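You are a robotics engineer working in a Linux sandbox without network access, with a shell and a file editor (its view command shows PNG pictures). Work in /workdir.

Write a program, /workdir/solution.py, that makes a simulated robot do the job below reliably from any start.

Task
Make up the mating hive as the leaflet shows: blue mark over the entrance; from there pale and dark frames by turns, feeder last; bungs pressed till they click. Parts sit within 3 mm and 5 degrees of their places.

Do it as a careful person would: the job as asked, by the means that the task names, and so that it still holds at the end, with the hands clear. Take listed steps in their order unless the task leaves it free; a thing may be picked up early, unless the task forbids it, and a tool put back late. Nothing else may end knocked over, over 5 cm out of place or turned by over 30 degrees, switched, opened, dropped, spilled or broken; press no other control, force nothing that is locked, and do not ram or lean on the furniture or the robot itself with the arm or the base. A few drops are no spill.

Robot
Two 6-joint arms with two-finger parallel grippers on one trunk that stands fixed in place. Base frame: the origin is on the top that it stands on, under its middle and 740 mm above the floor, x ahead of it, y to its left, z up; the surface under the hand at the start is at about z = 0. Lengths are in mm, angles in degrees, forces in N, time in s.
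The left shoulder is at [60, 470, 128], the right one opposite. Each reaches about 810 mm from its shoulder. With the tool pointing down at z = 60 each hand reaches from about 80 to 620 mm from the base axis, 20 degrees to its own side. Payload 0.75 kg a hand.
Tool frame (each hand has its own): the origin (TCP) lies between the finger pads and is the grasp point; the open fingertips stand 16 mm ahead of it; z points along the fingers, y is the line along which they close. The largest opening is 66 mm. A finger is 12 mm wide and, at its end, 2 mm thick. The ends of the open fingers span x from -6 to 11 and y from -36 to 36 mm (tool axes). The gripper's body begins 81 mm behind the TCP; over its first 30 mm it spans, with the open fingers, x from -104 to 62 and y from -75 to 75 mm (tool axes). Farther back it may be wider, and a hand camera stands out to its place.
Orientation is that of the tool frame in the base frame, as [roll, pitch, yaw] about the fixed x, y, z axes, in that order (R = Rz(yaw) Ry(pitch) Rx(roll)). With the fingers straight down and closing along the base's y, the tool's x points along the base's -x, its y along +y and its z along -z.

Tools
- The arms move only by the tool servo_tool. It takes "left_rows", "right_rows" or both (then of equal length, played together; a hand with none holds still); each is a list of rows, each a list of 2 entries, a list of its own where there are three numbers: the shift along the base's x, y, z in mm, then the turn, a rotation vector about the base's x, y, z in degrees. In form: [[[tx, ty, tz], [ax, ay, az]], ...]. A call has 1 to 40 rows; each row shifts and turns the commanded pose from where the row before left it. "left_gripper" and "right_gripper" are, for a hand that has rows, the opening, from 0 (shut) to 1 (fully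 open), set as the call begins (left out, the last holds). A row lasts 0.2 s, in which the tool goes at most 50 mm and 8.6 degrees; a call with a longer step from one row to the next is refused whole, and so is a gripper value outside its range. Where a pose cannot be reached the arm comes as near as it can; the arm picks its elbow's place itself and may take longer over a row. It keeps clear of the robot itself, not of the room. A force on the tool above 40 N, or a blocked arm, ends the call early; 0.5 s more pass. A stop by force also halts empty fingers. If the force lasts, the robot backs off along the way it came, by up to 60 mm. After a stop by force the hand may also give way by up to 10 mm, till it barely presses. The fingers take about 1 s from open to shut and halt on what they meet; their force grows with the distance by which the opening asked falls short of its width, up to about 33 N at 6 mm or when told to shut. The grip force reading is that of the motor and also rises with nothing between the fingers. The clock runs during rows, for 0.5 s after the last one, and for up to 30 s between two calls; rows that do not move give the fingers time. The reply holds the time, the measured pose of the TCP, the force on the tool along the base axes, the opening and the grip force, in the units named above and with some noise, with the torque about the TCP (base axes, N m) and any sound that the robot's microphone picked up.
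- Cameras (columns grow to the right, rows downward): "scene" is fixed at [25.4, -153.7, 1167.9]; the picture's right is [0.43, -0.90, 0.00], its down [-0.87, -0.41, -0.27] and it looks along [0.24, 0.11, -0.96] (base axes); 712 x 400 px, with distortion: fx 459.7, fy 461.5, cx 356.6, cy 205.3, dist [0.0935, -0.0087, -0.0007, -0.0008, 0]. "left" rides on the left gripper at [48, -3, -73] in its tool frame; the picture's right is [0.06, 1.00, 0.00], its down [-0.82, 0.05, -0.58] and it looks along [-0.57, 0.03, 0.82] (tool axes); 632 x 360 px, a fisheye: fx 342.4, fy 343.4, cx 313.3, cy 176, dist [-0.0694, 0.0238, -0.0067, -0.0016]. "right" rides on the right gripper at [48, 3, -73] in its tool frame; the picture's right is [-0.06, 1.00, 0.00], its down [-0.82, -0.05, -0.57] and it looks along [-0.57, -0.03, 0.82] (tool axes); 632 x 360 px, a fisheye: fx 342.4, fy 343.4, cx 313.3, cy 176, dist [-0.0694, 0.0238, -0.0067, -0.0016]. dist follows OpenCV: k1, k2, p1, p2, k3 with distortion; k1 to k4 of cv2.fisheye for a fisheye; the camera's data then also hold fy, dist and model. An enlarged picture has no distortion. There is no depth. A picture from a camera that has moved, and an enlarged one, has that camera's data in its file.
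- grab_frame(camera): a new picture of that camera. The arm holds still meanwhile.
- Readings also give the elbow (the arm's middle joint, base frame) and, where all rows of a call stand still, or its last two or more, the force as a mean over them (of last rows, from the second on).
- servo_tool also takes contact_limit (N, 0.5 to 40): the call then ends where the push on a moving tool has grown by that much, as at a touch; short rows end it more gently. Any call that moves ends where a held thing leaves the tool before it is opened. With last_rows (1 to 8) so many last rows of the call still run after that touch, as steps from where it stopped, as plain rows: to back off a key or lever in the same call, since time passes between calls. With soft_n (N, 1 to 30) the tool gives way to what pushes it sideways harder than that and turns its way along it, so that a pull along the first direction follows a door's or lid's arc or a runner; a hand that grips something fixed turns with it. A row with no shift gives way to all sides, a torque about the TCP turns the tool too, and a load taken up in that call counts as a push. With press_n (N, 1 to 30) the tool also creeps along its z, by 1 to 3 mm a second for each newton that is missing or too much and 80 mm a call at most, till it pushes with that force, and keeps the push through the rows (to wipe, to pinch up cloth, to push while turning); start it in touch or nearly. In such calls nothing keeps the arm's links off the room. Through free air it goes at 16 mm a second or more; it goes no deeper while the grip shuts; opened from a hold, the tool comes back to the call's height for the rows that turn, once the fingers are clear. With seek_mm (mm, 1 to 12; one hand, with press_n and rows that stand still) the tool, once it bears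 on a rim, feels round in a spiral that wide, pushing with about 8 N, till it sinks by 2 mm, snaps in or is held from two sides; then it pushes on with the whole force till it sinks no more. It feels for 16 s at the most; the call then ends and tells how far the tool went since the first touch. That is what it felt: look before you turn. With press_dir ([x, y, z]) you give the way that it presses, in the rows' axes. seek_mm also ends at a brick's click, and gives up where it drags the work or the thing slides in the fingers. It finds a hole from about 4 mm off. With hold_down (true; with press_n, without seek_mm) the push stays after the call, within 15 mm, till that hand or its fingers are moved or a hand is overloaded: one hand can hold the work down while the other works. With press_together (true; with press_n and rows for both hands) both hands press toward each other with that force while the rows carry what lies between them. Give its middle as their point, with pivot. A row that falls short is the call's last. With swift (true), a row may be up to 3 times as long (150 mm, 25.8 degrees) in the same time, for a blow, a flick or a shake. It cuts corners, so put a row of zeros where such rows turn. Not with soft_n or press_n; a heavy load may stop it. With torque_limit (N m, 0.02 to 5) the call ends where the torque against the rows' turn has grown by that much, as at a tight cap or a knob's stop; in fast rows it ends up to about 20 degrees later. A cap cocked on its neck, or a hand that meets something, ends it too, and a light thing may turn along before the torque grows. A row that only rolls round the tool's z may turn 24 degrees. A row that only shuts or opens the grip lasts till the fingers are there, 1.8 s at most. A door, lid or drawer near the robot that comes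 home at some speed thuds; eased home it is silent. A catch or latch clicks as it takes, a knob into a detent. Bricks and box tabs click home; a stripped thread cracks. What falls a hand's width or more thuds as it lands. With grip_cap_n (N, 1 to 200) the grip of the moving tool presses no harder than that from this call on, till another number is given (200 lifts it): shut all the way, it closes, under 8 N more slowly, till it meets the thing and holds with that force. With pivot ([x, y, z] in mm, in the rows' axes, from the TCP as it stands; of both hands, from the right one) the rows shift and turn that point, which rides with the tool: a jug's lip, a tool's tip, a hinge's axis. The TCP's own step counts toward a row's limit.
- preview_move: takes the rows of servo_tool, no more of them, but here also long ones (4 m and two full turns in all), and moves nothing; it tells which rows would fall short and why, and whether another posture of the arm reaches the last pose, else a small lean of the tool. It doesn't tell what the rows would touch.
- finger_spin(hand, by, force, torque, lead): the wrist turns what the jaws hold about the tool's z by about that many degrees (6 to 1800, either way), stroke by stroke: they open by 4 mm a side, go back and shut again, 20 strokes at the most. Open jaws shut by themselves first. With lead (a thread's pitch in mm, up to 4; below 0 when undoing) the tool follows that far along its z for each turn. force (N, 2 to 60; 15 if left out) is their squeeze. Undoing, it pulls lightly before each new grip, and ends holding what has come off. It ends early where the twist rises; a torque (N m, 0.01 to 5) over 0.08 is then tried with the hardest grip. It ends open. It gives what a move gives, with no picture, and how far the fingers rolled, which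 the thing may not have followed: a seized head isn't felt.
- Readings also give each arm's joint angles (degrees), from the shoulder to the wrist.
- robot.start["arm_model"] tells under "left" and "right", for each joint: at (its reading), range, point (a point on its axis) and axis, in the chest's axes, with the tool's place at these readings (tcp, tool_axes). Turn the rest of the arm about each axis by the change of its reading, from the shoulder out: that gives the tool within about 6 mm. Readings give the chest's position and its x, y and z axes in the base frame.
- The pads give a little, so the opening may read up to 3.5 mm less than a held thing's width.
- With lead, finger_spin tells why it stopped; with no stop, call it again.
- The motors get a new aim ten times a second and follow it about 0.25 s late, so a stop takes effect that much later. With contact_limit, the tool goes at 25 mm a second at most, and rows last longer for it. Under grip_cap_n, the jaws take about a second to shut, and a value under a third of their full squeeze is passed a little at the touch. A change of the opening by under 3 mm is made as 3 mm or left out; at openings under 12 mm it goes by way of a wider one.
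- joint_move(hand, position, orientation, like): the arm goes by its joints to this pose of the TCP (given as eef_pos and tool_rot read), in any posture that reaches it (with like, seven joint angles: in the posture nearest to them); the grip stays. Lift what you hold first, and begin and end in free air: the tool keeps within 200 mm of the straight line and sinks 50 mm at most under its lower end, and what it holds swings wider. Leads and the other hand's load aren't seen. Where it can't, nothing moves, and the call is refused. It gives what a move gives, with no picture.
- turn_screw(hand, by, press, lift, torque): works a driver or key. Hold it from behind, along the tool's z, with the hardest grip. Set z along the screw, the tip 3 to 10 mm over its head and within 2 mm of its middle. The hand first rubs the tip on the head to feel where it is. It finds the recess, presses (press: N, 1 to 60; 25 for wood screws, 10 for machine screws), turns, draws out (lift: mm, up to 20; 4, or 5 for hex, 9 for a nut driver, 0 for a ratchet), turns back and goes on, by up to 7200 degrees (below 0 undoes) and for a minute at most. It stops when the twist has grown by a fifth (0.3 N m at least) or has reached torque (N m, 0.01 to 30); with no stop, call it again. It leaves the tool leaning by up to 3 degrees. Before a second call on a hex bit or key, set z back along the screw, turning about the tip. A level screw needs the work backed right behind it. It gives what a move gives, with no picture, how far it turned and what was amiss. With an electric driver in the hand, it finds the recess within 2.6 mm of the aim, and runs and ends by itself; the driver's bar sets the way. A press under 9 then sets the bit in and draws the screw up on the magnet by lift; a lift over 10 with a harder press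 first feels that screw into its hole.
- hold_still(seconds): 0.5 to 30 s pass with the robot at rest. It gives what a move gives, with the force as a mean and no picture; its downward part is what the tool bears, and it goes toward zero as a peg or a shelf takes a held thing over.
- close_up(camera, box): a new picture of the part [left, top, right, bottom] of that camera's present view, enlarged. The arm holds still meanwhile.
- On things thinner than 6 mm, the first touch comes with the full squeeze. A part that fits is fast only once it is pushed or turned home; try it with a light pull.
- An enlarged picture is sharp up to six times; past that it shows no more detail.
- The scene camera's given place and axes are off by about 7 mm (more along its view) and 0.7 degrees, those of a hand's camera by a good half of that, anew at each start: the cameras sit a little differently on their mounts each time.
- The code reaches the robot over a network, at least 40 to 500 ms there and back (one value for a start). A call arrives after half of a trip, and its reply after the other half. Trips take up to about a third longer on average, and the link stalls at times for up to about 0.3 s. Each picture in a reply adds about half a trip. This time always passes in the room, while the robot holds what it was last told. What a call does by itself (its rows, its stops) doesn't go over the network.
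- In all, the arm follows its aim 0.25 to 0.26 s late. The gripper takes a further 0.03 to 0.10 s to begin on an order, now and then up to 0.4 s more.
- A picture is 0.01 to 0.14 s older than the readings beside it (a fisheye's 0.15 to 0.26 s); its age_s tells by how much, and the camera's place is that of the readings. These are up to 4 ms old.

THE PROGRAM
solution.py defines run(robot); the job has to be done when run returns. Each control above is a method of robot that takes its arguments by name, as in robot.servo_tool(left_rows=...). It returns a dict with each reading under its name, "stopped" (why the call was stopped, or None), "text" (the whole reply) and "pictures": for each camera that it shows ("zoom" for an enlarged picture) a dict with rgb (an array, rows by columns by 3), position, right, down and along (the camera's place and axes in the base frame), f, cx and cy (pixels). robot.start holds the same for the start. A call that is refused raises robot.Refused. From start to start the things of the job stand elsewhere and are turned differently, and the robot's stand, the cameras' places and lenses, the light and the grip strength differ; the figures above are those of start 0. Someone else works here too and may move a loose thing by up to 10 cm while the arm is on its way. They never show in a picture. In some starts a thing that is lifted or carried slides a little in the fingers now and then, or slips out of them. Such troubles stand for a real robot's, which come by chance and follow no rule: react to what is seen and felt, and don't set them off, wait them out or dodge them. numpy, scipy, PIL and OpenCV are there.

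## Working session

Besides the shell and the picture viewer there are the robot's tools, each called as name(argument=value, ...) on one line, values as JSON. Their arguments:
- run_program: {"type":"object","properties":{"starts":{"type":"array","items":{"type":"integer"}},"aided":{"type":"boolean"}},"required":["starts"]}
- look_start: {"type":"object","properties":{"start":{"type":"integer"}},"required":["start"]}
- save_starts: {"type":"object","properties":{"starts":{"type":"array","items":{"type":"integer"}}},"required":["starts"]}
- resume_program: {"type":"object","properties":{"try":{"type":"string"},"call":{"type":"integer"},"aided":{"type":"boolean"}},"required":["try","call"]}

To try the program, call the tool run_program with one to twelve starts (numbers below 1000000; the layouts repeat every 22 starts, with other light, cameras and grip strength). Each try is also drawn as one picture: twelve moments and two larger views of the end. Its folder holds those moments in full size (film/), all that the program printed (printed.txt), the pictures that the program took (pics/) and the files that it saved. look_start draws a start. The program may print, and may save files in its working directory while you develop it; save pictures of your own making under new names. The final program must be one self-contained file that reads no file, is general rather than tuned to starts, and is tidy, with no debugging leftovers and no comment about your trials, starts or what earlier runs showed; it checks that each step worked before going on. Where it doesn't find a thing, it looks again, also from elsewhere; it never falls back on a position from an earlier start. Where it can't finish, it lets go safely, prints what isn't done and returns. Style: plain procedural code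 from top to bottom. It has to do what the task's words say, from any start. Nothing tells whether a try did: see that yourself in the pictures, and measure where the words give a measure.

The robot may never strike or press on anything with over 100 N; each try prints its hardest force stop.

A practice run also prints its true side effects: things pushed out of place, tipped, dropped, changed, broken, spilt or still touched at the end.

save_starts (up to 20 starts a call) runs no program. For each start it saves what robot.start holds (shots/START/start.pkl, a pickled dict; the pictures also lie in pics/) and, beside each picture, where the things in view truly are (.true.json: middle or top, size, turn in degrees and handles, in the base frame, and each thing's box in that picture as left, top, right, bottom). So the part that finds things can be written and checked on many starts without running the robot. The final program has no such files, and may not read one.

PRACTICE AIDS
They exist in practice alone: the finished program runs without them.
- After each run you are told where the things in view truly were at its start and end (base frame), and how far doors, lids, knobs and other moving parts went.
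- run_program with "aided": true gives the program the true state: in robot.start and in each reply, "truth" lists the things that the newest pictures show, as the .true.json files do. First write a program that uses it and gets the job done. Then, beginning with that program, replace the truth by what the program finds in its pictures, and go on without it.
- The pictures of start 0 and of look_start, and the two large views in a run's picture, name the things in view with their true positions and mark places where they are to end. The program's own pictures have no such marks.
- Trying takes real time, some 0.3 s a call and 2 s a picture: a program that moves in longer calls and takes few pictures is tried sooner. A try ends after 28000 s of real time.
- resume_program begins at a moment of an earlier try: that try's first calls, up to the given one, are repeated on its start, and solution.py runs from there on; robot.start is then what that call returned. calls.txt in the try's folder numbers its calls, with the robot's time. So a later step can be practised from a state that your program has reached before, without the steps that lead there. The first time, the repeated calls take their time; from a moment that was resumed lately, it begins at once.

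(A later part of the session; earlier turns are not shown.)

```bash
cd /workdir; cat src/h_look.py src/j_work.py
```

```text
# ---------------------------------------------------------------------------
# Looking with the hands' cameras.
# ---------------------------------------------------------------------------

def travel(job, arm, goal):
    """Brings the arm to these joints by a clear route; an empty hand opens on the way."""
    for corner in route(job, arm, goal)[1:]:
        opening = {arm.hand + "_gripper": 1.0} if (corner == goal).all() and not arm.held else {}
        if np.abs(corner - arm.joints).max() > 0.5 or (opening and arm.width < FULL_OPENING - 2):
            drive(job, arm, np.linspace(arm.joints, corner, 12), 28 if arm.held else 42, **opening)


def screen_arms(job, view, camera):
    """Notes in a view where the arms stand in its way."""
    shapes = []
    for arm in job.arms.values():
        shapes += arm_shapes(arm)[2:3] if arm is view["arm"] else arm_shapes(arm)[:4]
    view["screens"] = [(form, inverse(camera) @ at) for form, at in shapes]
    return view


def hand_view(job, arm, close=False):
    """A new picture from a hand's camera, of its whole view or enlarged about the middle."""
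    if close:
        half = int(0.4 * arm.lens["f"])
        x, y = int(arm.lens["cx"]), int(arm.lens["cy"])
        picture = job.robot.close_up(camera=arm.hand, box=[x - half, y - half, x + half, y + half])["pictures"]["zoom"]
    else:
        picture = job.robot.grab_frame(camera=arm.hand)["pictures"][arm.hand]
    return screen_arms(job, dict(make_view(picture), arm=arm, joints=arm.joints), hand_at(arm) @ arm.mount)


def find_mount(arm, views):
    """Finds where the camera sits on its hand, from the open fingers in its pictures."""
    items = {"fingers": item(np.eye(4), None, finger_outline()), "camera": item(arm.given_mount, doubt_of(arm.given_mount, 3, 0.5))}
    shots = [(dict(view, screens=[]), "camera") for view in views]
    best_fit(shots, items, "camera", search(shots, items, "camera"), (8, 5, 3, 3))
    arm.mount = items["camera"]["at"]
    arm.lens = dict(views[0], screens=[(fingers(FULL_OPENING), inverse(arm.mount))])
    return items["camera"]


def camera_item(job, view):
    if view["arm"] is None:
        return item(job.scene_camera, doubt_of(job.scene_camera, 2, 0.2))
    camera, slopes = error_slopes(view["arm"], view["joints"])
    return item(camera, np.linalg.cholesky(2 * slopes @ view["arm"].covariance @ slopes.T + np.diag(spread(1.2, 0.35) ** 2)))


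def look(job, views, thing=None, doubt=None):
    """Finds the cameras, named by their numbers, from the firm things and then the thing itself, and notes the sightings."""
    items = {name: item(other.at, None, other.form, other.firm) for name, other in job.things.items()}
    shots = [(view, number) for number, view in enumerate(views)]
    for view, number in shots:
        items[number] = camera_item(job, view)
        fit([(view, number)], items, (8, 5, 3))
        if view["arm"] and items[number]["count"] > 60 and (len(view["arm"].sightings) < 3 or items[number]["score"] < 0.3):
            best_fit([(view, number)], items, number, [items[number]["at"]] + search([(view, number)], items, number, 4000))
    if thing:
        items[thing.name] = item(thing.at, doubt, thing.form)
        best_fit(shots, items, thing.name, [thing.at] + search(shots, items, thing.name, keep=3))
    fit(shots, items, (3, 2))
    for view, number in shots:
        if view["arm"] and items[number]["count"] > 60 and items[number]["score"] > 0.3:
            earlier = [sighting for sighting in view["arm"].sightings if sighting[0] is not view["joints"]]
            view["arm"].sightings = earlier + [(view["joints"], items[number]["at"], items[number]["covariance"])]
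            learn_errors(view["arm"])
    return items


def examine(job, views, thing, shift, turn, pivot=None):
    """Finds a thing that is within about shift mm and turn degrees of where it is believed to be. Returns how well it fits, or 0."""
    pivot = pose(carry(thing.at, thing.kind.middle)) if pivot is None else pivot
    result = look(job, views, thing, doubt_of(thing.at, shift, turn, pivot))[thing.name]
    if result["count"] < 20 or result["score"] < 0.3:
        return 0
    thing.at = result["at"]
    return result["score"]


def two_views(job, arm, watcher):
    return [hand_view(job, arm)] + ([hand_view(job, watcher, close=True)] if watcher else [])


def examine_held(job, arm, watcher):
    """Finds how the held part sits in the fingers."""
    thing, views = arm.held, two_views(job, arm, watcher)
    for scale in (1, 3):
        thing.at = hand_at(arm) @ arm.grip
        if examine(job, views, thing, np.multiply((2.5, 1.5, 2.5), scale), np.multiply((3, 4, 3), scale), hand_at(arm) @ pose(FINGERTIP)):
            arm.grip = inverse(hand_at(arm)) @ thing.at
            return


def views_of(job, arm, targets, count):
    """New views of these places from a hand's camera, in postures as unlike as can be."""
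    hands = []
    for target, heading, lean, distance in product(targets, range(0, 360, 20), (-35, -20, -5, 10), (260, 320, 380)):
        turn = hand_turn(heading, lean)
        hands.append(pose(target - turn @ carry(arm.mount, (0, 0, distance)), turn))
    options, spare = joints_to(arm, np.array(hands))
    options = options[(spare > 15) & (np.abs(options[:, 5]) < 130) & (np.array(hands)[:, 2, 3] > CRUISING_HEIGHT + 20)]
    options = np.array([joints for joints in options if room_around(job, arm, joints, 55) > 50]).reshape(-1, 6)
    distances = -np.abs(options - REST_JOINTS).sum(1)
    for number in range(min(count, len(options))):
        joints = options[distances.argmax()]
        travel(job, arm, joints)
        yield hand_view(job, arm)
        distances = np.minimum(distances if number else np.inf, np.linalg.norm((options - joints) * (2, 2, 2, 1, 1, 0.4), axis=1))


def calibrate(job):
    """Lets each hand look at the board from several sides, to learn where its camera sits and how its arm errs."""
    for arm in job.arms.values():
        views = [arm.lens]
        for view in views_of(job, arm, carry(job.things["board"].at, [(-30, -80, 30), (-30, 0, 30)]), 9):
            views.append(view)
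            if len(views) < 4:
                find_mount(arm, views)
            examine(job, [view], job.things["floor"], (1, 1, 0.2), (0.1, 0.1, 0.5))
            if len(arm.sightings) == 5:
                break
        if len(arm.sightings) < 2:
            raise Mishap(f"the {arm.hand} camera can't make out the board")
        travel(job, arm, REST_JOINTS)


# ---------------------------------------------------------------------------
# Taking a part up and setting it down.
# ---------------------------------------------------------------------------

def backed(at, by=APPROACH):
    return at @ pose((0, 0, -by))


def turned_like(part, at, other):
    """Of the poses in which a part looks as it does at this one, the nearest to another."""
    return min(at @ part.likenesses, key=lambda alike: gap(alike, other)[1])


def distrust(job, thing):
    """Has a part looked for again, as it may have been seen in error."""
    thing.false_places.append(carry(thing.at, thing.kind.middle))
    del job.things[thing.name]


def post_watcher(job, move):
    """Moves the other arm out of the way, to where it can watch the part being set down. Returns it if it can."""
    thing, arm, other = move.thing, move.arm, job.arms[OTHER[move.arm.hand]]
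    stations = [shifted(move.hand, (0, 0, thing.kind.mouth + 6)), shifted(move.hand, (0, 0, thing.kind.lift + 20)), backed(move.hand)]
    if not arm.held:
        stations += [thing.at @ move.grasp, backed(thing.at @ move.grasp), shifted(thing.at @ move.grasp, (0, 0, thing.kind.lift))]
    avoid = sum((arm_shapes(arm, joints_to(arm, at)[0])[:4] for at in stations), [])
    sights = [(thing.form, shifted(move.place, (0, 0, thing.kind.mouth + 6)))]
    joints = viewpoint(job, other, sights, avoid, (move.hand @ arm.mount)[:3, 2])
    goal = REST_JOINTS if joints is None else joints
    if goal is not other.joints:
        if apart(arm_shapes(other, goal), arm_shapes(arm), 70) < 60:
            travel(job, arm, REST_JOINTS)
        travel(job, other, goal)
    return None if joints is None else other


def check_hold(arm, width):
    if not max(width - 4, width / 2) < arm.width < width + 5:
        raise Mishap(f"the {arm.hand} hand doesn't hold the part")


def approach(job, move):
    """Brings the hand near the part and finds it there anew. Returns False if the move has to be planned again."""
    thing, arm, planned = move.thing, move.arm, move.thing.at
    travel(job, arm, joints_to(arm, backed(planned @ move.grasp))[0])
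    if not locate(job, hand_view(job, arm), thing, 130, 0.27):
        distrust(job, thing)
        return False
    thing.at = turned_like(thing.kind, thing.at, planned)
    if thing.form["drums"]:
        swing = Rotation.align_vectors([thing.at[:3, 2]], [planned[:3, 2]])[0].as_matrix()
        thing.at[:3, :3] = swing @ planned[:3, :3]
    shift, turn = gap(thing.at @ move.grasp, planned @ move.grasp)
    return shift < 8 and turn < 6


def take(job, move):
    """Grips the part and lifts it."""
    thing, arm, goal = move.thing, move.arm, move.thing.at @ move.grasp
    set_opening(job, arm, opening_for(move.width))
    glide(job, arm, backed(goal, 22), 16)
    settle(job, arm, backed(goal, 22), within=(1.5, 1.5, 3))
    glide(job, arm, goal, 8)
    settle(job, arm, goal, within=(1, 1, 1))
    set_opening(job, arm, 0)
    check_hold(arm, move.width)
    slip = inverse(hand_at(arm)) @ goal
    arm.held, arm.held_width, thing.home = thing, arm.width, thing.at
    arm.grip = pose(slip[:3, 3] * (1, 0, 1)) @ inverse(move.like_grasp)
    glide(job, arm, shifted(hand_at(arm), (0, 0, thing.kind.lift)), 12)
    check_hold(arm, move.width)


def line_up(job, move, watcher, offset, within):
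    """Looks at the held part, and brings it to this offset from its place."""
    arm = move.arm
    check_hold(arm, arm.held_width)
    examine_held(job, arm, watcher)
    if max(gap(move.place @ inverse(arm.grip), move.hand)) > 9:
        raise Mishap(f"the {arm.held.name} has slid in the fingers")
    settle(job, arm, shifted(move.place @ inverse(arm.grip), offset), carry(arm.grip, arm.held.kind.middle), within)


def lower(job, arm, goal, height):
    """Lowers the held part step by step from that height until it lags behind, and returns how far it stays above the goal."""
    middle, aside = carry(arm.grip, arm.held.kind.middle), np.zeros(2)
    for aim in np.linspace(height, 0, int(height / 6) + 2)[1:]:
        glide(job, arm, shifted(goal, (*aside, aim)), 6, free=False)
        miss = carry(hand_at(arm), middle) - carry(goal, middle)
        if miss[2] > aim + 6:
            break
        aside = np.clip(aside - 0.4 * miss[:2], -2, 2)
    else:
        bear_down(job, arm, [3])
    return hand_at(arm)[2, 3] - goal[2, 3]


def seat(job, arm, place):
    """Sticks a held bung into its hole; any other part, which may have some play, is slid to the middle of its place."""
    if arm.held.form["drums"]:
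        bear_down(job, arm, (6, 10, 14))
    else:
        middle = carry(arm.grip, arm.held.kind.middle)
        miss = carry(hand_at(arm), middle) - carry(place, arm.held.kind.middle)
        settle(job, arm, shifted(hand_at(arm), -miss * (1, 1, 0)), middle, (0.9, 0.9, 3), free=False)


def let_go(job, arm):
    """Opens the fingers a little with the arm at ease, and draws them back."""
    arm.held.at, at = hand_at(arm) @ arm.grip, hand_at(arm)
    relax(job, arm)
    arm.held = None
    set_opening(job, arm, opening_for(arm.width))
    glide(job, arm, backed(at), 14)


def put(job, move, watcher):
    """Carries the held part to its place, lines it up by sight, lowers it and lets go. Where it catches, it is tried a little aside."""
    arm, thing = move.arm, move.arm.held
    part, low = thing.kind, thing.kind.mouth + 6
    travel(job, arm, joints_to(arm, shifted(move.hand, (0, 0, part.lift)))[0])
    if part.lift > low + 24:
        line_up(job, move, watcher, (0, 0, part.lift), (2, 2, 4))
    for aside in ((0, 0), (0, 0), (0, 0.8), (0, -0.8), (1, 0), (-1, 0)):
        glide(job, arm, shifted(move.place @ inverse(arm.grip), (*aside, low)), 14)
        line_up(job, move, watcher, (*aside, low - 1), (0.5, 0.5, 3))
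        proud = lower(job, arm, shifted(move.place @ inverse(arm.grip), (*aside, 0)), low - 1)
        if proud < (2.5 if move.last and not thing.form["drums"] else 7):
            if move.last:
                seat(job, arm, move.place)
            return let_go(job, arm)
    raise Mishap(f"the {thing.name} doesn't go down into its place")


def press_home(job, arm, bung, place):
    """Presses a bung that stands in its hole with the shut fingertips, which also draw it upright, until it clicks."""
    turn, top = hand_at(arm)[:3, :3], carry(bung.at, (0, 0, 22))
    tip = min((FINGERTIP + (side, 0, 0) for side in (-4, 4)), key=lambda corner: turn[2] @ corner)
    touch = pose(top - turn @ tip, turn)
    set_opening(job, arm, 0)
    glide(job, arm, shifted(touch, (0, 0, 10)), 14)
    settle(job, arm, shifted(touch, (0, 0, 6)), within=(2, 2, 3))
    glide(job, arm, touch, 5, free=False)
    bear_down(job, arm, (4, 6, 8, 10, *range(12, 50, 3)), tip, (carry(place, (0, 0, 22)) - top)[:2])
    relax(job, arm)
    glide(job, arm, backed(shifted(touch, (0, 0, 10))), 14)
```

```bash
cd /workdir; cat devhook.py; cat t46.py; cat t23.py; cat devworld.py
```

```text
# practice only: logging hooks, appended to hive.py
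def snap(job):
    import copy
    kn=lambda t:None if t.kind is None else next(k for k,v in KINDS.items() if v is t.kind)
    th=lambda t:dict({k:copy.deepcopy(v) for k,v in vars(t).items() if k not in('kind','form')},kind=kn(t))
    lens=lambda v:{a:b for a,b in v.items() if a not in('distances','nearness','gx','gy','rgb','screens','arm')}
    return dict(things={n:th(t) for n,t in {**job.parts,**job.things}.items()},known=list(job.things),
        arms={h:{k:(v.name if k=='held' and v else lens(v) if k=='lens' else copy.deepcopy(v)) for k,v in vars(x).items()} for h,x in job.arms.items()},
        rest={k:(lens(v) if k=='scene_lens' else copy.deepcopy(v)) for k,v in vars(job).items() if k not in('robot','arms','things','parts')})
def unsnap(robot,st):
    job=SimpleNamespace(robot=robot,arms={},**{'clicks':0,**st['rest']}); T={}
    for n,t in st['things'].items():
        k=KINDS.get(STEPS[n][0] if n in STEPS else t['kind']); T[n]=SimpleNamespace(**dict(vars(new_thing(n,STEPS[n][0] if n in STEPS else None,None)),**dict(t,kind=k,form=k.form if k else BOARD)))
    job.parts={n:T[n] for n in STEPS}; job.things={n:T[n] for n in st['known']}
    for h,x in st['arms'].items():
        arm=job.arms[h]=SimpleNamespace(**dict(vars(new_arm(h)),**dict(x,held=T[x['held']] if x['held'] else None)))
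        arm.lens=dict(arm.lens,screens=[(fingers(FULL_OPENING),inverse(arm.mount))])
        if 'rgb' not in arm.lens: arm.lens['rgb']=None
    return job
def restore(robot,path):
    import pickle
    st=pickle.load(open(path,'rb')); DEV.calls=st.get('calls',0); return unsnap(robot,st)
def overlay(view,camera,things,focus):
    im=np.clip(view['rgb'],0,255).astype(np.uint8)[...,::-1].copy()
    for n,(form,at,seen) in things.items():
        if seen:
            p,w=outline(view,camera,form,at,[(f,a) for m,(f,a,_) in things.items() if m!=n])
            if len(p):
                for q in traces(view,inverse(camera)@at,p,w)[0]: cv2.circle(im,tuple(np.round(q*16).astype(int)),11,(255,0,255) if n==focus else (255,160,0),-1,cv2.LINE_AA,4)
    return im
def hook(robot,seconds):
    import sys,time,pickle,traceback; sys.path.insert(0,'/workdir')
    import dev; dev.watchdog(seconds); G=globals(); S=SimpleNamespace(n=0,t0=time.time(),calls=0,push=0,w=0,notes=[],depth=0); G['DEV']=S
    log=open('log.txt','w')
    def wrap(name):
        def deco(f):
            old=G[name]; G[name]=lambda *a,**k:f(old,*a,**k)
        return deco
    def say(*a): print(f'[{time.time()-S.t0:4.0f} c{S.calls}]',*a,file=log,flush=True)
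    G['say']=say
    for m in ('servo_tool','joint_move','grab_frame','close_up','preview_move','hold_still'):
        def count(m=m,old=getattr(robot,m)):
            def f(**k):
                try: r=old(**k)
                except robot.Refused as e: say('   REFUSED',m,str(e)[:200]); raise
                finally: S.calls+=1
                S.last=r
                if r.get('heard'): say('   SOUND',r['heard'])
                if r.get('stopped'): say('   STOPPED',r['stopped'],'|',r['text'][:300].replace('\n',' '))
                return r
            return f
        setattr(robot,m,count())
    def dump(job,views,**more):
        S.n+=1
        pickle.dump(dict(snap(job),views=[dict({k:v for k,v in view.items() if k not in('rgb','gx','gy','distances','nearness','screens')},arm=view['arm'] and view['arm'].hand) for view in views],**more),open(f'st{S.n:03d}.pkl','wb'))
        return S.n
    @wrap('hand_view')
    def _(old,*a,**k):
        v=old(*a,**k); v['call']=S.calls; return v
    @wrap('scene_view')
    def _(old,job):
        v=old(job); v['call']=S.calls; return v
    @wrap('stitched')
    def _(old,pics):
        p=old(pics); cv2.imwrite(f'mosaic{S.calls}.png',np.clip(p['rgb'],0,255).astype(np.uint8)[...,::-1]); return p
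    @wrap('look')
    def _(old,job,views,thing=None,doubt=None):
        before=[v['arm'] and hand_at(v['arm']) for v in views]; at=thing.at if thing else None
        n=dump(job,views,thing=thing and thing.name,doubt=doubt)
        items=old(job,views,thing,doubt); out=f'  look{n}'
        for i,v in enumerate(views):
            if thing: cv2.imwrite(f'ov{n:03d}_{i}.jpg',overlay(v,items[i]['at'],{k:(t['form'],t['at'],t['seen']) for k,t in items.items() if t['form']},thing.name))
            out+=f" {v['arm'].hand[0] if v['arm'] else 's'}:{items[i]['count']}/{items[i]['score']:.2f}"
            if v['arm']: e=twist_to(hand_at(v['arm']),before[i]); out+=f" d{np.linalg.norm(e[:3]):.1f}/{np.linalg.norm(e[3:])/DEG:.1f}"
        if thing:
            r=items[thing.name]; e=twist_to(r['at'],at); out+=f" | {thing.name} {r['count']}/{r['score']:.2f} at{r['at'][:3,3].round(1)} d{e[:3].round(1)}{(e[3:]/DEG).round(1)}"
        say(out); return items
    @wrap('plainest')
    def _(old,*a):
        S.best=old(*a); return S.best
    @wrap('locate')
    def _(old,job,view,thing,radius,least):
        camera_of(job,view); at=thing.at; n=dump(job,[view],thing=thing.name,radius=radius,least=least); ok=old(job,view,thing,radius,least); b=S.best; out=''
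        if 'at' in b:
            m=carry(b['at'],thing.kind.middle); out=f"{b['count']}/{b['score']:.2f} mid{m.round(1)} up{b['at'][2,:3].round(2)} yaw{yaw_of(b['at']):.0f}"+('' if at is None else f" d{(m-carry(at,thing.kind.middle)).round(1)}")
            if view['arm']: cv2.imwrite(f'ov{n:03d}_0.jpg',overlay(view,view['camera'],{**{k:(t.form,t.at,t.firm) for k,t in job.things.items()},thing.name:(thing.form,b['at'],True)},thing.name))
        say(f"  locate{n}",view['arm'].hand[0] if view['arm'] else 's',thing.name,radius,ok,f"plain {b['plain']:.2f}",out,'mark' if thing.form is BODY and job.mark_seen else ''); return ok
    @wrap('find_board')
    def _(old,job,view):
        dump(job,[view]); ok=old(job,view); say('board',ok,ok and job.things['board'].at[:2,3].round(1),ok and round(yaw_of(job.things['board'].at),1)); return ok
    @wrap('read_rack')
    def _(old,job,view):
        old(job,view); say('rack',''.join(t.name[0] for t in sorted((t for t in job.things.values() if t.hangs),key=lambda t:t.at[0,3])))
    @wrap('plan_move')
    def _(old,job,thing,goals):
        n=dump(job,[],thing=thing.name,goals=goals); m=old(job,thing,goals)
        if not m: say(f'PLAN{n}',thing.name,'none'); return m
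        z=m.hand[:3,2]; zt=(thing.at@m.grasp)[:3,2]
        say(f'PLAN{n}',thing.name,m.arm.hand,'held' if m.arm.held else '','w',m.width,'tip',carry(m.grasp,FINGERTIP).round(),f"roll {np.degrees(np.arcsin((thing.at@m.grasp)[2,1])):.0f} lean {np.degrees(np.arccos(-zt[2])):.0f}>{np.degrees(np.arccos(-z[2])):.0f}@{np.degrees(np.arctan2(z[1],z[0])):.0f} cam{'under' if m.hand[2,0]<0 else 'top'}",'goal' if m.last else 'REST',m.place[:3,3].round(1)); return m
    @wrap('settle')
    def _(old,job,arm,goal,point=FINGERTIP,within=(.6,.6,1.5),**k):
        c=S.calls; old(job,arm,goal,point,within,**k); e=carry(hand_at(arm),point)-carry(goal,point)
        if (np.abs(e)>within).any(): say('   unsettled',e.round(1),round(gap(hand_at(arm),goal)[1],1))
    @wrap('lower')
    def _(old,job,arm,goal,*a,**k):
        mid=carry(arm.grip,arm.held.kind.middle); S.steps=[]; S.err=lambda:(carry(hand_at(arm),mid)-carry(goal,mid)).round(1); e0=S.err()
        try: r=old(job,arm,goal,*a,**k)
        finally: st=S.steps; S.steps=None
        e=twist_to(hand_at(arm),goal); say('   lower',' '.join(','.join(f'{x:g}' for x in v) for v in [e0]+st+[S.err()]),(e[3:]/DEG).round(1),'F',S.last.get(arm.hand+'_force'),'w',arm.width); return r
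    @wrap('check_hold')
    def _(old,arm,width):
        if abs(arm.width-S.w)>0.25: say('   width',arm.width,'of',width)
        S.w=arm.width; old(arm,width)
    @wrap('drive')
    def _(old,job,arm,path,pace=30.0,free=True,**k):
        rec=dict(c=S.calls,hand=arm.hand,held=arm.held and arm.held.name,path=np.array(path),q0=arm.joints,o0=arm.order,lead=arm.lead.copy(),free=free,pace=pace,by=[f.name for f in traceback.extract_stack() if f.name not in('_','<lambda>','f')][-3:])
        r=old(job,arm,path,pace,free,**k)
        with open('drives.pkl','ab') as f: pickle.dump(dict(rec,q1=arm.joints,o1=arm.order,F=r[arm.hand+'_force']),f)
        if getattr(S,'steps',None) is not None: S.steps.append(S.err())
        if np.abs(arm.joints-path[-1]).max()>3: say('   OFF',arm.hand,(arm.joints-path[-1]).round(1))
        return r
    @wrap('send')
    def _(old,job,arm,orders,**k):
        r=old(job,arm,orders,**k)
        if S.push: S.push.append(f"{r[arm.hand+'_force'][2]:.0f}N:"+','.join(f'{x:.1f}' for x in carry(hand_at(arm),S.point)-carry(S.push[0],S.point)))
        return r
    @wrap('bear_down')
    def _(old,job,arm,forces,point=FINGERTIP,drag=(0,0)):
        S.push=[hand_at(arm)] if len(forces)>1 else 0; S.point=point
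        try: old(job,arm,forces,point,drag)
        finally:
            if S.push: say('    push',np.round(drag,1),*S.push[1:])
            S.push=0
    @wrap('advance')
    def _(old,job,thing):
        S.moves+=1
        try: return old(job,thing)
        except (Mishap,robot.Refused) as e:
            say('MISHAP',e,'@',[f.name for f in traceback.extract_tb(e.__traceback__) if f.name not in('_','<lambda>','f')]); S.notes.append(f'{thing.name}: {str(e)[:70]}'); raise
    def save(job,tag):
        pickle.dump(dict(snap(job),calls=S.calls),open(f"ck_{tag.replace(' ','_')}.pkl",'wb')); say('CHECKPOINT',tag,'call',S.calls)
    @wrap('install')
    def _(old,job,thing):
        save(job,thing.name); S.moves=0; old(job,thing)
        e=twist_to(thing.at,min(place_of(job,thing)@thing.kind.likenesses,key=lambda a:gap(a,thing.at)[1])); say('DONE',thing.name,S.moves,e[:3].round(1),(e[3:]/DEG).round(1))
        if S.moves>1: S.notes.append(f'{thing.name} x{S.moves}')
    return S
def resume(robot,path,first):
    job=restore(robot,path); steps=list(STEPS)
    for name in steps[steps.index(first):]: install(job,job.parts[name])
    stand_down(job)
from rep import *
import sys,re
np.set_printoptions(suppress=True,precision=2)
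for run in sys.argv[1:]:
    for l in open(glob.glob(f'runs/{run}*')[0]+'/log.txt'):
        m=re.search(r'locate(\d+) (\w) (\w+ bung) inf (\w+) plain (\S+) (\S+) mid(\[.*?\])',l)
        if m and int(m[1])<175:
            job,views,thing,st=load(run,int(m[1])); b=plainest(job,views[0],thing,np.inf)
            print(run,m[1],m[2],m[3],m[5],m[7],'->',round(b['plain'],2),'at' in b and carry(b['at'],thing.kind.middle).round(),'at' in b and b['at'][2,:3])
import pickle,dev,devworld,sys,time,glob
from hive import *
import hive
NAME={'entrance block':'block','inner cover':'cover','yellow bung':'small bung','red bung':'big bung'}
oldp=hive.plainness; PL=[]
def pl(view,camera,form,at,*a):
    r=oldp(view,camera,form,at,*a); PL.append((r[0],at)); return r
hive.plainness=pl
for a in sys.argv[1:]:
    s=int(a.strip('s')); W=devworld.world(s%22)
    job=SimpleNamespace(arms={h:new_arm(h) for h in OTHER},things={},parts={n:new_thing(n,*v[:2]) for n,v in STEPS.items()},mark_seen=False,balances={})
    for arm in job.arms.values(): arm.joints=REST_JOINTS-(40,0,0,0,0,0)
    if a[0]=='s':
        st=pickle.load(open(f'shots/{s}/start.pkl','rb')); job.clicks=0; take_readings(job,st); v=dict(make_view(st['pictures']['scene']),arm=None)
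    else: v=dict(make_view(stitched(pickle.load(open(sorted(glob.glob(f'runs/*_start{s}/tiles.pkl'))[0],'rb')))),arm=None)
    job.scene_camera=v['given']; screen_arms(job,v,v['given'])
    t=time.time(); ok=find_board(job,v); print(a,'board',ok,round(time.time()-t),ok and (job.things['floor'].at[:3,3]-W['floor'].at[:3,3]).round(1),ok and round(yaw_of(job.things['floor'].at),1),end='')
    if not ok: print(); continue
    M=W['floor'].at@inverse(job.things['floor'].at); read_rack(job,v); print('  rack',''.join(n[0] for n in sorted(list(job.things)[2:],key=lambda n:job.things[n].at[0,3])))
    for n in ('inner cover','roof','body','entrance block','red bung','yellow bung'):
        PL.clear(); t=time.time(); th=job.parts[n]; ok=locate(job,v,th,np.inf,.3); w=W[NAME.get(n,n)]
        d=lambda at:carry(M@at,th.kind.middle)-carry(w.at,th.kind.middle)
        print(f'   {n:15s}',ok,round(time.time()-t),'true %.2f false %.2f'%tuple(max([0]+[r for r,at in PL if (np.linalg.norm(d(at))<12)==k]) for k in(True,False)),ok and d(th.at).round(),ok and (round(np.degrees(np.arccos(min(1,th.at[:3,2]@w.at[:3,2])))) if 'bung' in n else round(min(gap(M@th.at@l,w.at)[1] for l in th.kind.likenesses))),job.mark_seen if n=='body' else '')
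# things from the saved truth (practice only)
from hive import *
from truth import truth
import numpy as np
def new_thing(name,kind,at,form=None,firm=False):
    k=KINDS.get(kind); return SimpleNamespace(name=name,kind=k,form=form or k.form,at=at,home=at,firm=firm,hangs=kind=='frame',setbacks=[],false_places=[])
def world(s,T=None):
    T=T or truth(s); out={}
    c=lambda n:np.array(T[n]['centre'])
    b=c('hive work board')*(1,1,0) if 'hive work board' in T else np.array([375,0,0.])
    out['board']=new_thing('board',None,pose(b),BOARD,True); out['floor']=new_thing('floor',None,pose(b+(-1,0,9)),FLOOR,True)
    for name,kind,tn in(('block','block','entrance block'),('body','body','hive body'),('cover','cover','hive inner cover'),('roof','roof','hive roof'),('big bung','big bung','feed bung'),('small bung','small bung','queen cell bung')):
        if tn not in T: continue
        t=T[tn]; R=spin('z',t['yaw']+90)
        if name=='block': R=R@(spin('y',90) if t['tilt']>45 else spin('x',t['tilt']*np.sign(R[0,1])))
        if 'bung' in name: R=R@spin('y',t['tilt'])
        out[name]=new_thing(name,kind,pose(c(tn)-R@KINDS[kind].middle,R))
    n={'dark':0,'pale':0}
    for x,col in zip(RACK_SLOTS,'dark pale dark feeder pale dark pale'.split()):
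        name=col if col=='feeder' else f'{col} frame {n[col]+1}'; n[col]=n.get(col,0)+1
        out[name]=new_thing(name,'frame',pose(b+(x,RACK_Y,12.5)))
    return out
```

```bash
cd /workdir; grep -E "PLAN|DONE|MISHAP|STOP|SOUND|unsettled|False" runs/031_start24/log.txt | cut -c1-200 | head -70; cat src/b_shapes.py
```

```text
[ 100 c36] PLAN19 entrance block left  w 12 tip [ 1. -1.  6.] roll 15 lean 18>10@-90 camunder goal [293.8 -37.3  21.6]
[ 128 c51]    unsettled [ 0.5 -1.2  0.7] 0.4
[ 165 c70] DONE entrance block 1 [-0.5  0.4 -0. ] [-0.   0.  -0.2]
[ 165 c70] PLAN25 body left  w 5 tip [ 3. 62. 81.] roll -0 lean 15>15@-0 camtop goal [390.2 -37.1  36.3]
[ 218 c101] DONE body 1 [ 0.2 -0.1 -0.3] [0.1 0.  0.2]
[ 218 c101] PLAN31 feeder right  w 31.6 tip [ 3. -0. 75.] roll 0 lean 35>35@0 camtop goal [468.5 -36.9  48.1]
[ 277 c133] DONE feeder 1 [ 1.  -0.2 -0.1] [ 0.1 -0.2  0.6]
[ 278 c133] PLAN38 dark frame 1 right  w 31.6 tip [-1. -0. 74.] roll 0 lean 10>10@-0 camtop goal [338.5 -37.5  48. ]
[ 343 c169] DONE dark frame 1 1 [ 0.2 -0.3 -0.1] [0.  0.1 0. ]
[ 343 c169] PLAN45 dark frame 2 right  w 31.6 tip [-2.  0. 74.] roll 0 lean 20>20@0 camtop goal [390.5 -37.2  48. ]
[ 403 c201] DONE dark frame 2 1 [-0.6 -0.4 -0.1] [ 0.1  0.  -0.1]
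[ 403 c201] PLAN52 dark frame 3 right  w 31.6 tip [ 2. -0. 75.] roll 0 lean 30>30@0 camtop goal [442.5 -37.   48.1]
[ 457 c234] DONE dark frame 3 1 [ 0.5  0.5 -0. ] [ 0. -0. -0.]
[ 457 c234] PLAN59 pale frame 1 right  w 31.6 tip [-0.  0. 74.] roll 0 lean 0>0@-43 camunder goal [312.5 -37.6  47.9]
[ 511 c265] DONE pale frame 1 1 [-0.5  0.2 -0.2] [-0.   0.  -0.1]
[ 511 c265] PLAN66 pale frame 2 right  w 31.6 tip [-1.  0. 74.] roll 0 lean 15>15@0 camtop goal [364.5 -37.4  48. ]
[ 576 c303] DONE pale frame 2 1 [-0.5 -0.6 -0.1] [0. 0. 0.]
[ 576 c303] PLAN73 pale frame 3 right  w 31.6 tip [ 2. -0. 74.] roll 0 lean 25>25@0 camtop goal [416.5 -37.1  48. ]
[ 631 c334] DONE pale frame 3 1 [ 0.5  0.4 -0.2] [-0.  -0.1  0.1]
[ 631 c334] PLAN80 inner cover left  w 8 tip [ 3. 61. 19.] roll 1 lean 22>25@0 camtop goal [390.4 -37.2 129. ]
[ 685 c363] DONE inner cover 1 [-0.7 -0.2  0.4] [ 0.1 -0.1 -0. ]
[ 686 c364] PLAN86 yellow bung left  w 24 tip [ 2. -1. 12.] roll 0 lean 30>30@-90 camtop goal [349.6 -37.5 136.3]
[ 742 c388]    unsettled [ 0.6 -0.6  2.7] 0.5
[ 762 c396]    SOUND snap
[ 768 c400] DONE yellow bung 1 [-0.   0.1  0.4] [0.1 1.  0.6]
[ 769 c401] PLAN91 red bung left  w 32 tip [ 1.  3. 13.] roll -0 lean 40>40@-60 camtop goal [451.6 -37.1 136.5]
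[ 849 c435] PLAN96 red bung right  w 32 tip [ 1. -1. 12.] roll -1 lean 20>20@60 camunder goal [451.6 -37.1 136.5]
[ 879 c450]    SOUND snap
[ 890 c455] DONE red bung 2 [-0.4  0.  -0.3] [0.7 1.6 0.1]
[ 890 c455] PLAN99 roof right  w 19 tip [ 3. -0. 29.] roll -4 lean 21>20@0 camtop goal [390.4 -37.2 144.2]
[ 966 c487] DONE roof 1 [ 0.4 -0.8  0.4] [-0.4 -0.1 -0.4]


# ---------------------------------------------------------------------------
# Shapes: unions of boxes (which may taper upward), with points along their visible edges.
# ---------------------------------------------------------------------------

FACES = [(0, 3, 2, 1), (4, 5, 6, 7), (0, 1, 5, 4), (1, 2, 6, 5), (2, 3, 7, 6), (3, 0, 4, 7)]
EDGES = [(0, 1, 0, 2), (1, 2, 0, 3), (2, 3, 0, 4), (3, 0, 0, 5), (4, 5, 1, 2), (5, 6, 1, 3),
         (6, 7, 1, 4), (7, 4, 1, 5), (0, 4, 2, 5), (1, 5, 2, 3), (2, 6, 3, 4), (3, 7, 4, 5)]


def box(x0, x1, y0, y1, z0, z1, taper=(0, 0, 0, 0)):
    """The eight corners of a box whose top is drawn in by taper at its x0, x1, y0 and y1 sides."""
    a, b, c, d = np.broadcast_to(taper, 4)
    return np.array([(x0, y0, z0), (x1, y0, z0), (x1, y1, z0), (x0, y1, z0), (x0 + a, y0 + c, z1),
                     (x1 - b, y0 + c, z1), (x1 - b, y1 - d, z1), (x0 + a, y1 - d, z1)], float)


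def mirrored(solids, axes):
    for axis in axes:
        flip = np.where(np.arange(3) == "xyz".index(axis), -1, 1)
        solids = solids + [solid * flip for solid in solids]
    return solids


def planes_of(solids):
    corners = np.array(solids)[:, FACES]
    normals = unit(np.cross(corners[:, :, 2] - corners[:, :, 0], corners[:, :, 3] - corners[:, :, 1]))
    outward = corners.mean(2) - np.array(solids).mean(1)[:, None]
    normals *= np.sign((normals * outward).sum(-1))[..., None]
    return np.concatenate([normals, -(normals * corners.mean(2)).sum(-1, keepdims=True)], -1)


def depth_in(planes, points):
    """How deep each point lies in the union of the solids; negative outside."""
    return -(planes[..., :3] @ points.T + planes[..., 3:]).max(1).min(0)


def shape(solids, rings=(), drums=(), pitch=5.0):
    """rings are circles (x, y, z, radius); drums are cylinders about z (radius, z0, z1)."""
    points, ways = [np.zeros((0, 3))], [np.zeros((0, 3))]
    planes = planes_of(solids) if solids else None
    for index, solid in enumerate(solids):
        for a, b, one, other in EDGES:
            length = np.linalg.norm(solid[b] - solid[a])
            if length < 3.5:
                continue
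            count = max(2, int(round(length / pitch)))
            share = (np.arange(count) + 0.5) / count
            along = solid[a] + share[:, None] * (solid[b] - solid[a])
            first, second = planes[index, one, :3], planes[index, other, :3]
            filled = sum(depth_in(planes, along + 0.3 * side) > 0 for side in (first - second, second - first, first + second))
            real = filled % 2 == 0
            points.append(along[real])
            ways.append(np.tile((solid[b] - solid[a]) / length, (real.sum(), 1)))
    solids, rings = list(solids), list(rings)
    for radius, z0, z1 in drums:
        rings += [(0, 0, z0, radius), (0, 0, z1, radius)]
        slab = box(-0.966 * radius, 0.966 * radius, -0.258 * radius, 0.258 * radius, z0, z1)
        solids += [slab @ spin("z", angle).T for angle in range(0, 180, 30)]
    for x, y, z, radius in rings:
        angle = np.arange(32) * np.pi / 16
        points.append(np.c_[x + radius * np.cos(angle), y + radius * np.sin(angle), np.full(32, z)])
        ways.append(np.c_[-np.sin(angle), np.cos(angle), np.zeros(32)])
    corners = np.concatenate(solids)
    return {"planes": planes_of(solids), "points": np.concatenate(points), "ways": np.concatenate(ways), "drums": drums,
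            "corners": corners, "hull": np.concatenate(points + [corners]), "low": corners.min(0), "high": corners.max(0)}


def apart(ones, others, enough=30.0):
    """The least distance, up to enough, between two lists of shapes with their poses; negative where they overlap."""
    least = enough
    for one, other in product(ones, others):
        for (form, at), (solid, solid_at) in ((one, other), (other, one)):
            into = inverse(solid_at) @ at
            corners = carry(into, form["corners"])
            if (corners.min(0) > solid["high"] + least).any() or (corners.max(0) < solid["low"] - least).any():
                break
            points = carry(into, form["hull"])
            points = points[((points > solid["low"] - max(least, 0)) & (points < solid["high"] + max(least, 0))).all(1)]
            least = min(least, -depth_in(solid["planes"], points).max(initial=-enough))
    return least
```

```bash
cd /workdir; sed -n '/PLAN86/,/PLAN99/p' runs/031_start24/log.txt | cut -c1-420; cat src/f_motion.py
```

```text
[ 686 c364] PLAN86 yellow bung left  w 24 tip [ 2. -1. 12.] roll 0 lean 30>30@-90 camtop goal [349.6 -37.5 136.3]
[ 693 c368]   look87 l:62/0.66 d1.1/0.2
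[ 693 c368]   locate88 l yellow bung 130 True plain 1.29 46/0.84 mid[170.7 332.    9.9] up[-0.  0.  1.] yaw176 d[-1.9 -1.5  3.1] 
[ 698 c373]    width 22.3 of 24
[ 719 c380]   look89 l:131/0.76 d0.3/0.0 r:694/0.69 d0.2/0.1 | yellow bung 81/0.56 at[350.9 -36.9 150.5] d[0.3 1.  0.3][ 1.4 -0.  -0. ]
[ 742 c388]    unsettled [ 0.6 -0.6  2.7] 0.5
[ 754 c392]    lower 0.6,-0.6,15.7 -1.4,-0.7,6.1 0.9,-0.3,5.4 0.9,-0.1,5.3 0.8,0.1,4.5 [-0.6 -0.2  0.5] F [-2.9, 3.4, 5.0] w 22.3
[ 760 c395]     push [0 0] 11N:0.4,0.1,-0.7 15N:0.2,0.2,-1.9 18N:0.1,0.3,-2.8
[ 762 c396]    SOUND snap
[ 768 c400]   look90 l:198/0.79 d0.4/0.1 r:730/0.66 d0.5/0.1 | yellow bung 106/0.58 at[349.6 -37.4 136.7] d[-1.  -0.2 -1.3][ 0.4  1.2 -0. ]
[ 768 c400] DONE yellow bung 1 [-0.   0.1  0.4] [0.1 1.  0.6]
[ 768 c400] CHECKPOINT red bung call 400
[ 769 c401] PLAN91 red bung left  w 32 tip [ 1.  3. 13.] roll -0 lean 40>40@-60 camtop goal [451.6 -37.1 136.5]
[ 776 c405]   look92 l:38/0.49 d0.0/0.0
[ 777 c405]   locate93 l red bung 130 True plain 1.10 57/0.72 mid[234.2 442.4  10.2] up[0. 0. 1.] yaw-0 d[-4.3 -2.   6.1] 
[ 782 c410]    width 30.3 of 32
[ 803 c416]   look94 l:241/0.76 d0.3/0.2 r:453/0.67 d0.9/0.1 | red bung 94/0.60 at[448.4 -38.  148.7] d[-0.7  0.5  0.3][0.9 0.1 0.1]
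[ 834 c427]    lower -0.1,-0.5,12.7 -0.2,0.1,11.3 0.6,-0.2,7.2 1,-0.5,3.7 1.1,-0.5,3.6 [-0.4 -0.5  0.2] F [1.2, -1.7, 8.9] w 30.3
[ 841 c430]     push [0 0] 14N:-0.3,-0.0,-0.4 12N:-0.3,0.2,-0.7 18N:-0.3,0.4,-1.0
[ 849 c435]   look95 l:324/0.76 d0.4/0.1 r:520/0.72 d0.6/0.1 | red bung 115/0.75 at[451.9 -37.  138.7] d[-0.5  0.3 -0.4][-0.7 -0.3 -0. ]
[ 849 c435] PLAN96 red bung right  w 32 tip [ 1. -1. 12.] roll -1 lean 20>20@60 camunder goal [451.6 -37.1 136.5]
[ 859 c439]   look97 r:328/0.76 d0.8/0.2 l:612/0.65 d0.6/0.1 | red bung 116/0.68 at[451.2 -37.1 138.9] d[-0.8 -0.1  0.2][ 0.6  1.9 -0. ]
[ 879 c450]    SOUND snap
[ 882 c451]     push [ 0.  -0.1] 9N:-0.3,-0.3,-0.3 18N:-0.3,0.0,-0.7 14N:-1.4,-0.3,-1.5 14N:-1.6,-0.2,-1.8 18N:-1.6,-0.2,-1.9 16N:-1.3,-0.3,-2.0 16N:0.4,-0.5,-3.4 24N:0.4,-0.5,-3.4
[ 890 c455]   look98 r:280/0.80 d0.1/0.0 l:603/0.68 d0.1/0.0 | red bung 108/0.78 at[451.2 -37.1 136.2] d[ 0.1  0.  -2.7][ 1.   0.5 -0. ]
[ 890 c455] DONE red bung 2 [-0.4  0.  -0.3] [0.7 1.6 0.1]
[ 890 c455] CHECKPOINT roof call 455
[ 890 c455] PLAN99 roof right  w 19 tip [ 3. -0. 29.] roll -4 lean 21>20@0 camtop goal [390.4 -37.2 144.2]


# ---------------------------------------------------------------------------
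# Moving. Friction stops each joint short of its order, so the order leads the joint
# by an amount that is learnt for each of its two directions.
# ---------------------------------------------------------------------------

FULL_OPENING = 66.0
FRICTION_LEADS = ((-0.17, -2.1, -0.75, -0.2, -0.35, -0.2), (0.17, -0.1, 0.15, 0.2, 0.2, 0.2))
STIFFNESS = np.array([170, 225, 370, 67, 110, 30]) * 1000 * DEG ** 2


class Mishap(Exception):
    """A step did not go as planned; the parts have to be looked at again."""


def read_tool(reply, hand):
    return pose(reply[hand + "_eef_pos"], Rotation.from_euler("xyz", reply[hand + "_tool_rot"], degrees=True).as_matrix())


def take_readings(job, reply):
    """Notes both arms' joints, refined by the finer reading of the tool's pose, the openings, and any click."""
    job.clicks += any(sound in str(reply.get("heard")) for sound in ("snap", "click"))
    for hand, arm in job.arms.items():
        joints = np.delete(np.array(reply[hand + "_joint angles"], float), 2)
        tool, grain = chain(hand, joints)[-1], spread(0.1, 0.1)
        slopes = jacobian(hand, joints, tool[:3, 3]) / grain[:, None]
        arm.joints = joints + np.linalg.solve(slopes.T @ slopes + 100 * np.eye(6), slopes.T @ (twist_to(read_tool(reply, hand), tool) / grain))
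        arm.width = reply[hand + "_gripper_width"]
    return reply


def new_arm(hand):
    return SimpleNamespace(hand=hand, joints=None, order=None, lead=np.array(FRICTION_LEADS),
                           width=FULL_OPENING, errors=np.zeros(18), covariance=np.diag(ERROR_DOUBT ** 2), sightings=[],
                           given_mount=None, mount=None, lens=None, held=None, grip=None, held_width=None)


def sync_order(job, arm):
    """Gives the arm a known order where it stands, which rows alone can't do."""
    order = arm.joints + np.mean(FRICTION_LEADS, 0)
    at = chain(arm.hand, order)[-1]
    angles = Rotation.from_matrix(at[:3, :3]).as_euler("xyz", degrees=True)
    take_readings(job, job.robot.joint_move(hand=arm.hand, position=list(at[:3, 3]), orientation=list(angles), like=list(np.insert(order, 2, 0))))
    arm.order, arm.lead = order, np.array(FRICTION_LEADS)


def send(job, arm, orders, **options):
    """Plays joint orders as rows of servo_tool, and returns the last reply."""
    tools = [chain(arm.hand, order)[-1] for order in [arm.order, *orders]]
    rows = []
    for twist in map(twist_to, tools[1:], tools):
        parts = int(max(np.linalg.norm(twist[:3]) / 48, np.linalg.norm(twist[3:]) / DEG / 8.3)) + 1
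        rows += [[list(twist[:3] / parts), list(twist[3:] / DEG / parts)]] * parts
    for first in range(0, len(rows), 40):
        reply = take_readings(job, job.robot.servo_tool(**{arm.hand + "_rows": rows[first:first + 40]}, **options))
        if reply["stopped"]:
            arm.order = arm.joints
            raise Mishap(f"the {arm.hand} arm was stopped")
    arm.order = orders[-1]
    return reply


def set_opening(job, arm, width):
    return send(job, arm, [arm.order], **{arm.hand + "_gripper": width / FULL_OPENING})


def drive(job, arm, path, pace=30.0, free=True, **options):
    """Follows a path of joints from rest to rest, at up to pace mm a row. In free air it also learns the leads."""
    path = np.array(path)
    tools = [chain(arm.hand, joints)[-1] for joints in path]
    lengths = np.cumsum([0] + [max(np.multiply(gap(a, b), (1, 5))) + 1e-6 for a, b in zip(tools, tools[1:])])
    share = np.linspace(0, 1, int(1.6 * lengths[-1] / pace) + 3)
    steps = np.stack([np.interp(lengths[-1] * (1 - np.cos(np.pi * share)) / 2, lengths, column) for column in path.T], 1)
    moving, onward = np.ptp(path, axis=0) > 0.04, np.diff(steps, axis=0) > 0
    leads = np.where(moving, np.where(onward, arm.lead[1], arm.lead[0]), arm.order - path[0])
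    reply = send(job, arm, steps + np.r_[leads[:1], leads], **options)
    for joint in np.flatnonzero(moving & free):
        side = int(onward[-1, joint])
        change = 0.8 * (arm.order[joint] - arm.joints[joint] - arm.lead[side, joint])
        arm.lead[side, joint] += change
        arm.lead[1 - side, joint] += change * 0.7 * (lengths[-1] > 20)
    return reply


def glide(job, arm, goal, pace=12.0, free=True):
    """Moves the hand along a straight line."""
    start = hand_at(arm)
    shares = np.linspace(0, 1, int(max(np.multiply(gap(goal, start), (1, 4))) / 10) + 2)
    path, spare = joints_to(arm, many_nudged(start, shares[:, None] * twist_to(goal, start)))
    if spare[1:].min() < -4 or np.abs(np.diff(path, axis=0)).max() > 30:
        raise Mishap(f"the {arm.hand} arm can't reach along its line")
    return drive(job, arm, path, pace, free)


def settle(job, arm, goal, point=FINGERTIP, within=(0.6, 0.6, 1.5), free=True):
    """Corrects the hand's pose until a point that rides with it is near enough to where it should be."""
    for _ in range(8):
        at = hand_at(arm)
        miss = np.abs(carry(at, point) - carry(goal, point))
        if (miss < within).all() and gap(at, goal)[1] < 0.6:
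            return
        x, y, z = glide(job, arm, goal, 8, free)[arm.hand + "_force"]
        if max(np.hypot(x, y), z) > 22:
            raise Mishap(f"the {arm.hand} hand is held up")


def bear_down(job, arm, forces, point=FINGERTIP, drag=(0, 0)):
    """Pushes straight down with each force in turn, to just past a click. Each joint is ordered as far on as it yields.

    The point of the hand that pushes is kept over one spot, which lies by drag beside the one where it begins."""
    start, clicks, since_click = carry(hand_at(arm), point), job.clicks, 0
    slopes = jacobian(arm.hand, arm.joints + arm.errors[6:12], carry(inverse(base_error(arm)), start))
    per_newton, per_mm, aside = -slopes[2] / STIFFNESS, np.linalg.pinv(slopes)[:, :2], np.zeros(2)
    ease = arm.joints + arm.lead.mean(0) + np.clip(20 * per_newton, -1, 1) * np.ptp(arm.lead, axis=0) / 2
    for force in forces:
        reply = send(job, arm, np.linspace(arm.order, ease + force * per_newton + per_mm @ aside, 3)[1:])
        since_click += job.clicks > clicks
        if since_click > 1 or reply[arm.hand + "_force"][2] > 36.5:
            break
        aside = np.clip(aside + 0.7 * ((start - carry(hand_at(arm), point))[:2] + drag), -7, 7)


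def relax(job, arm):
    send(job, arm, np.linspace(arm.order, arm.joints + arm.lead.mean(0), 3)[1:])
```

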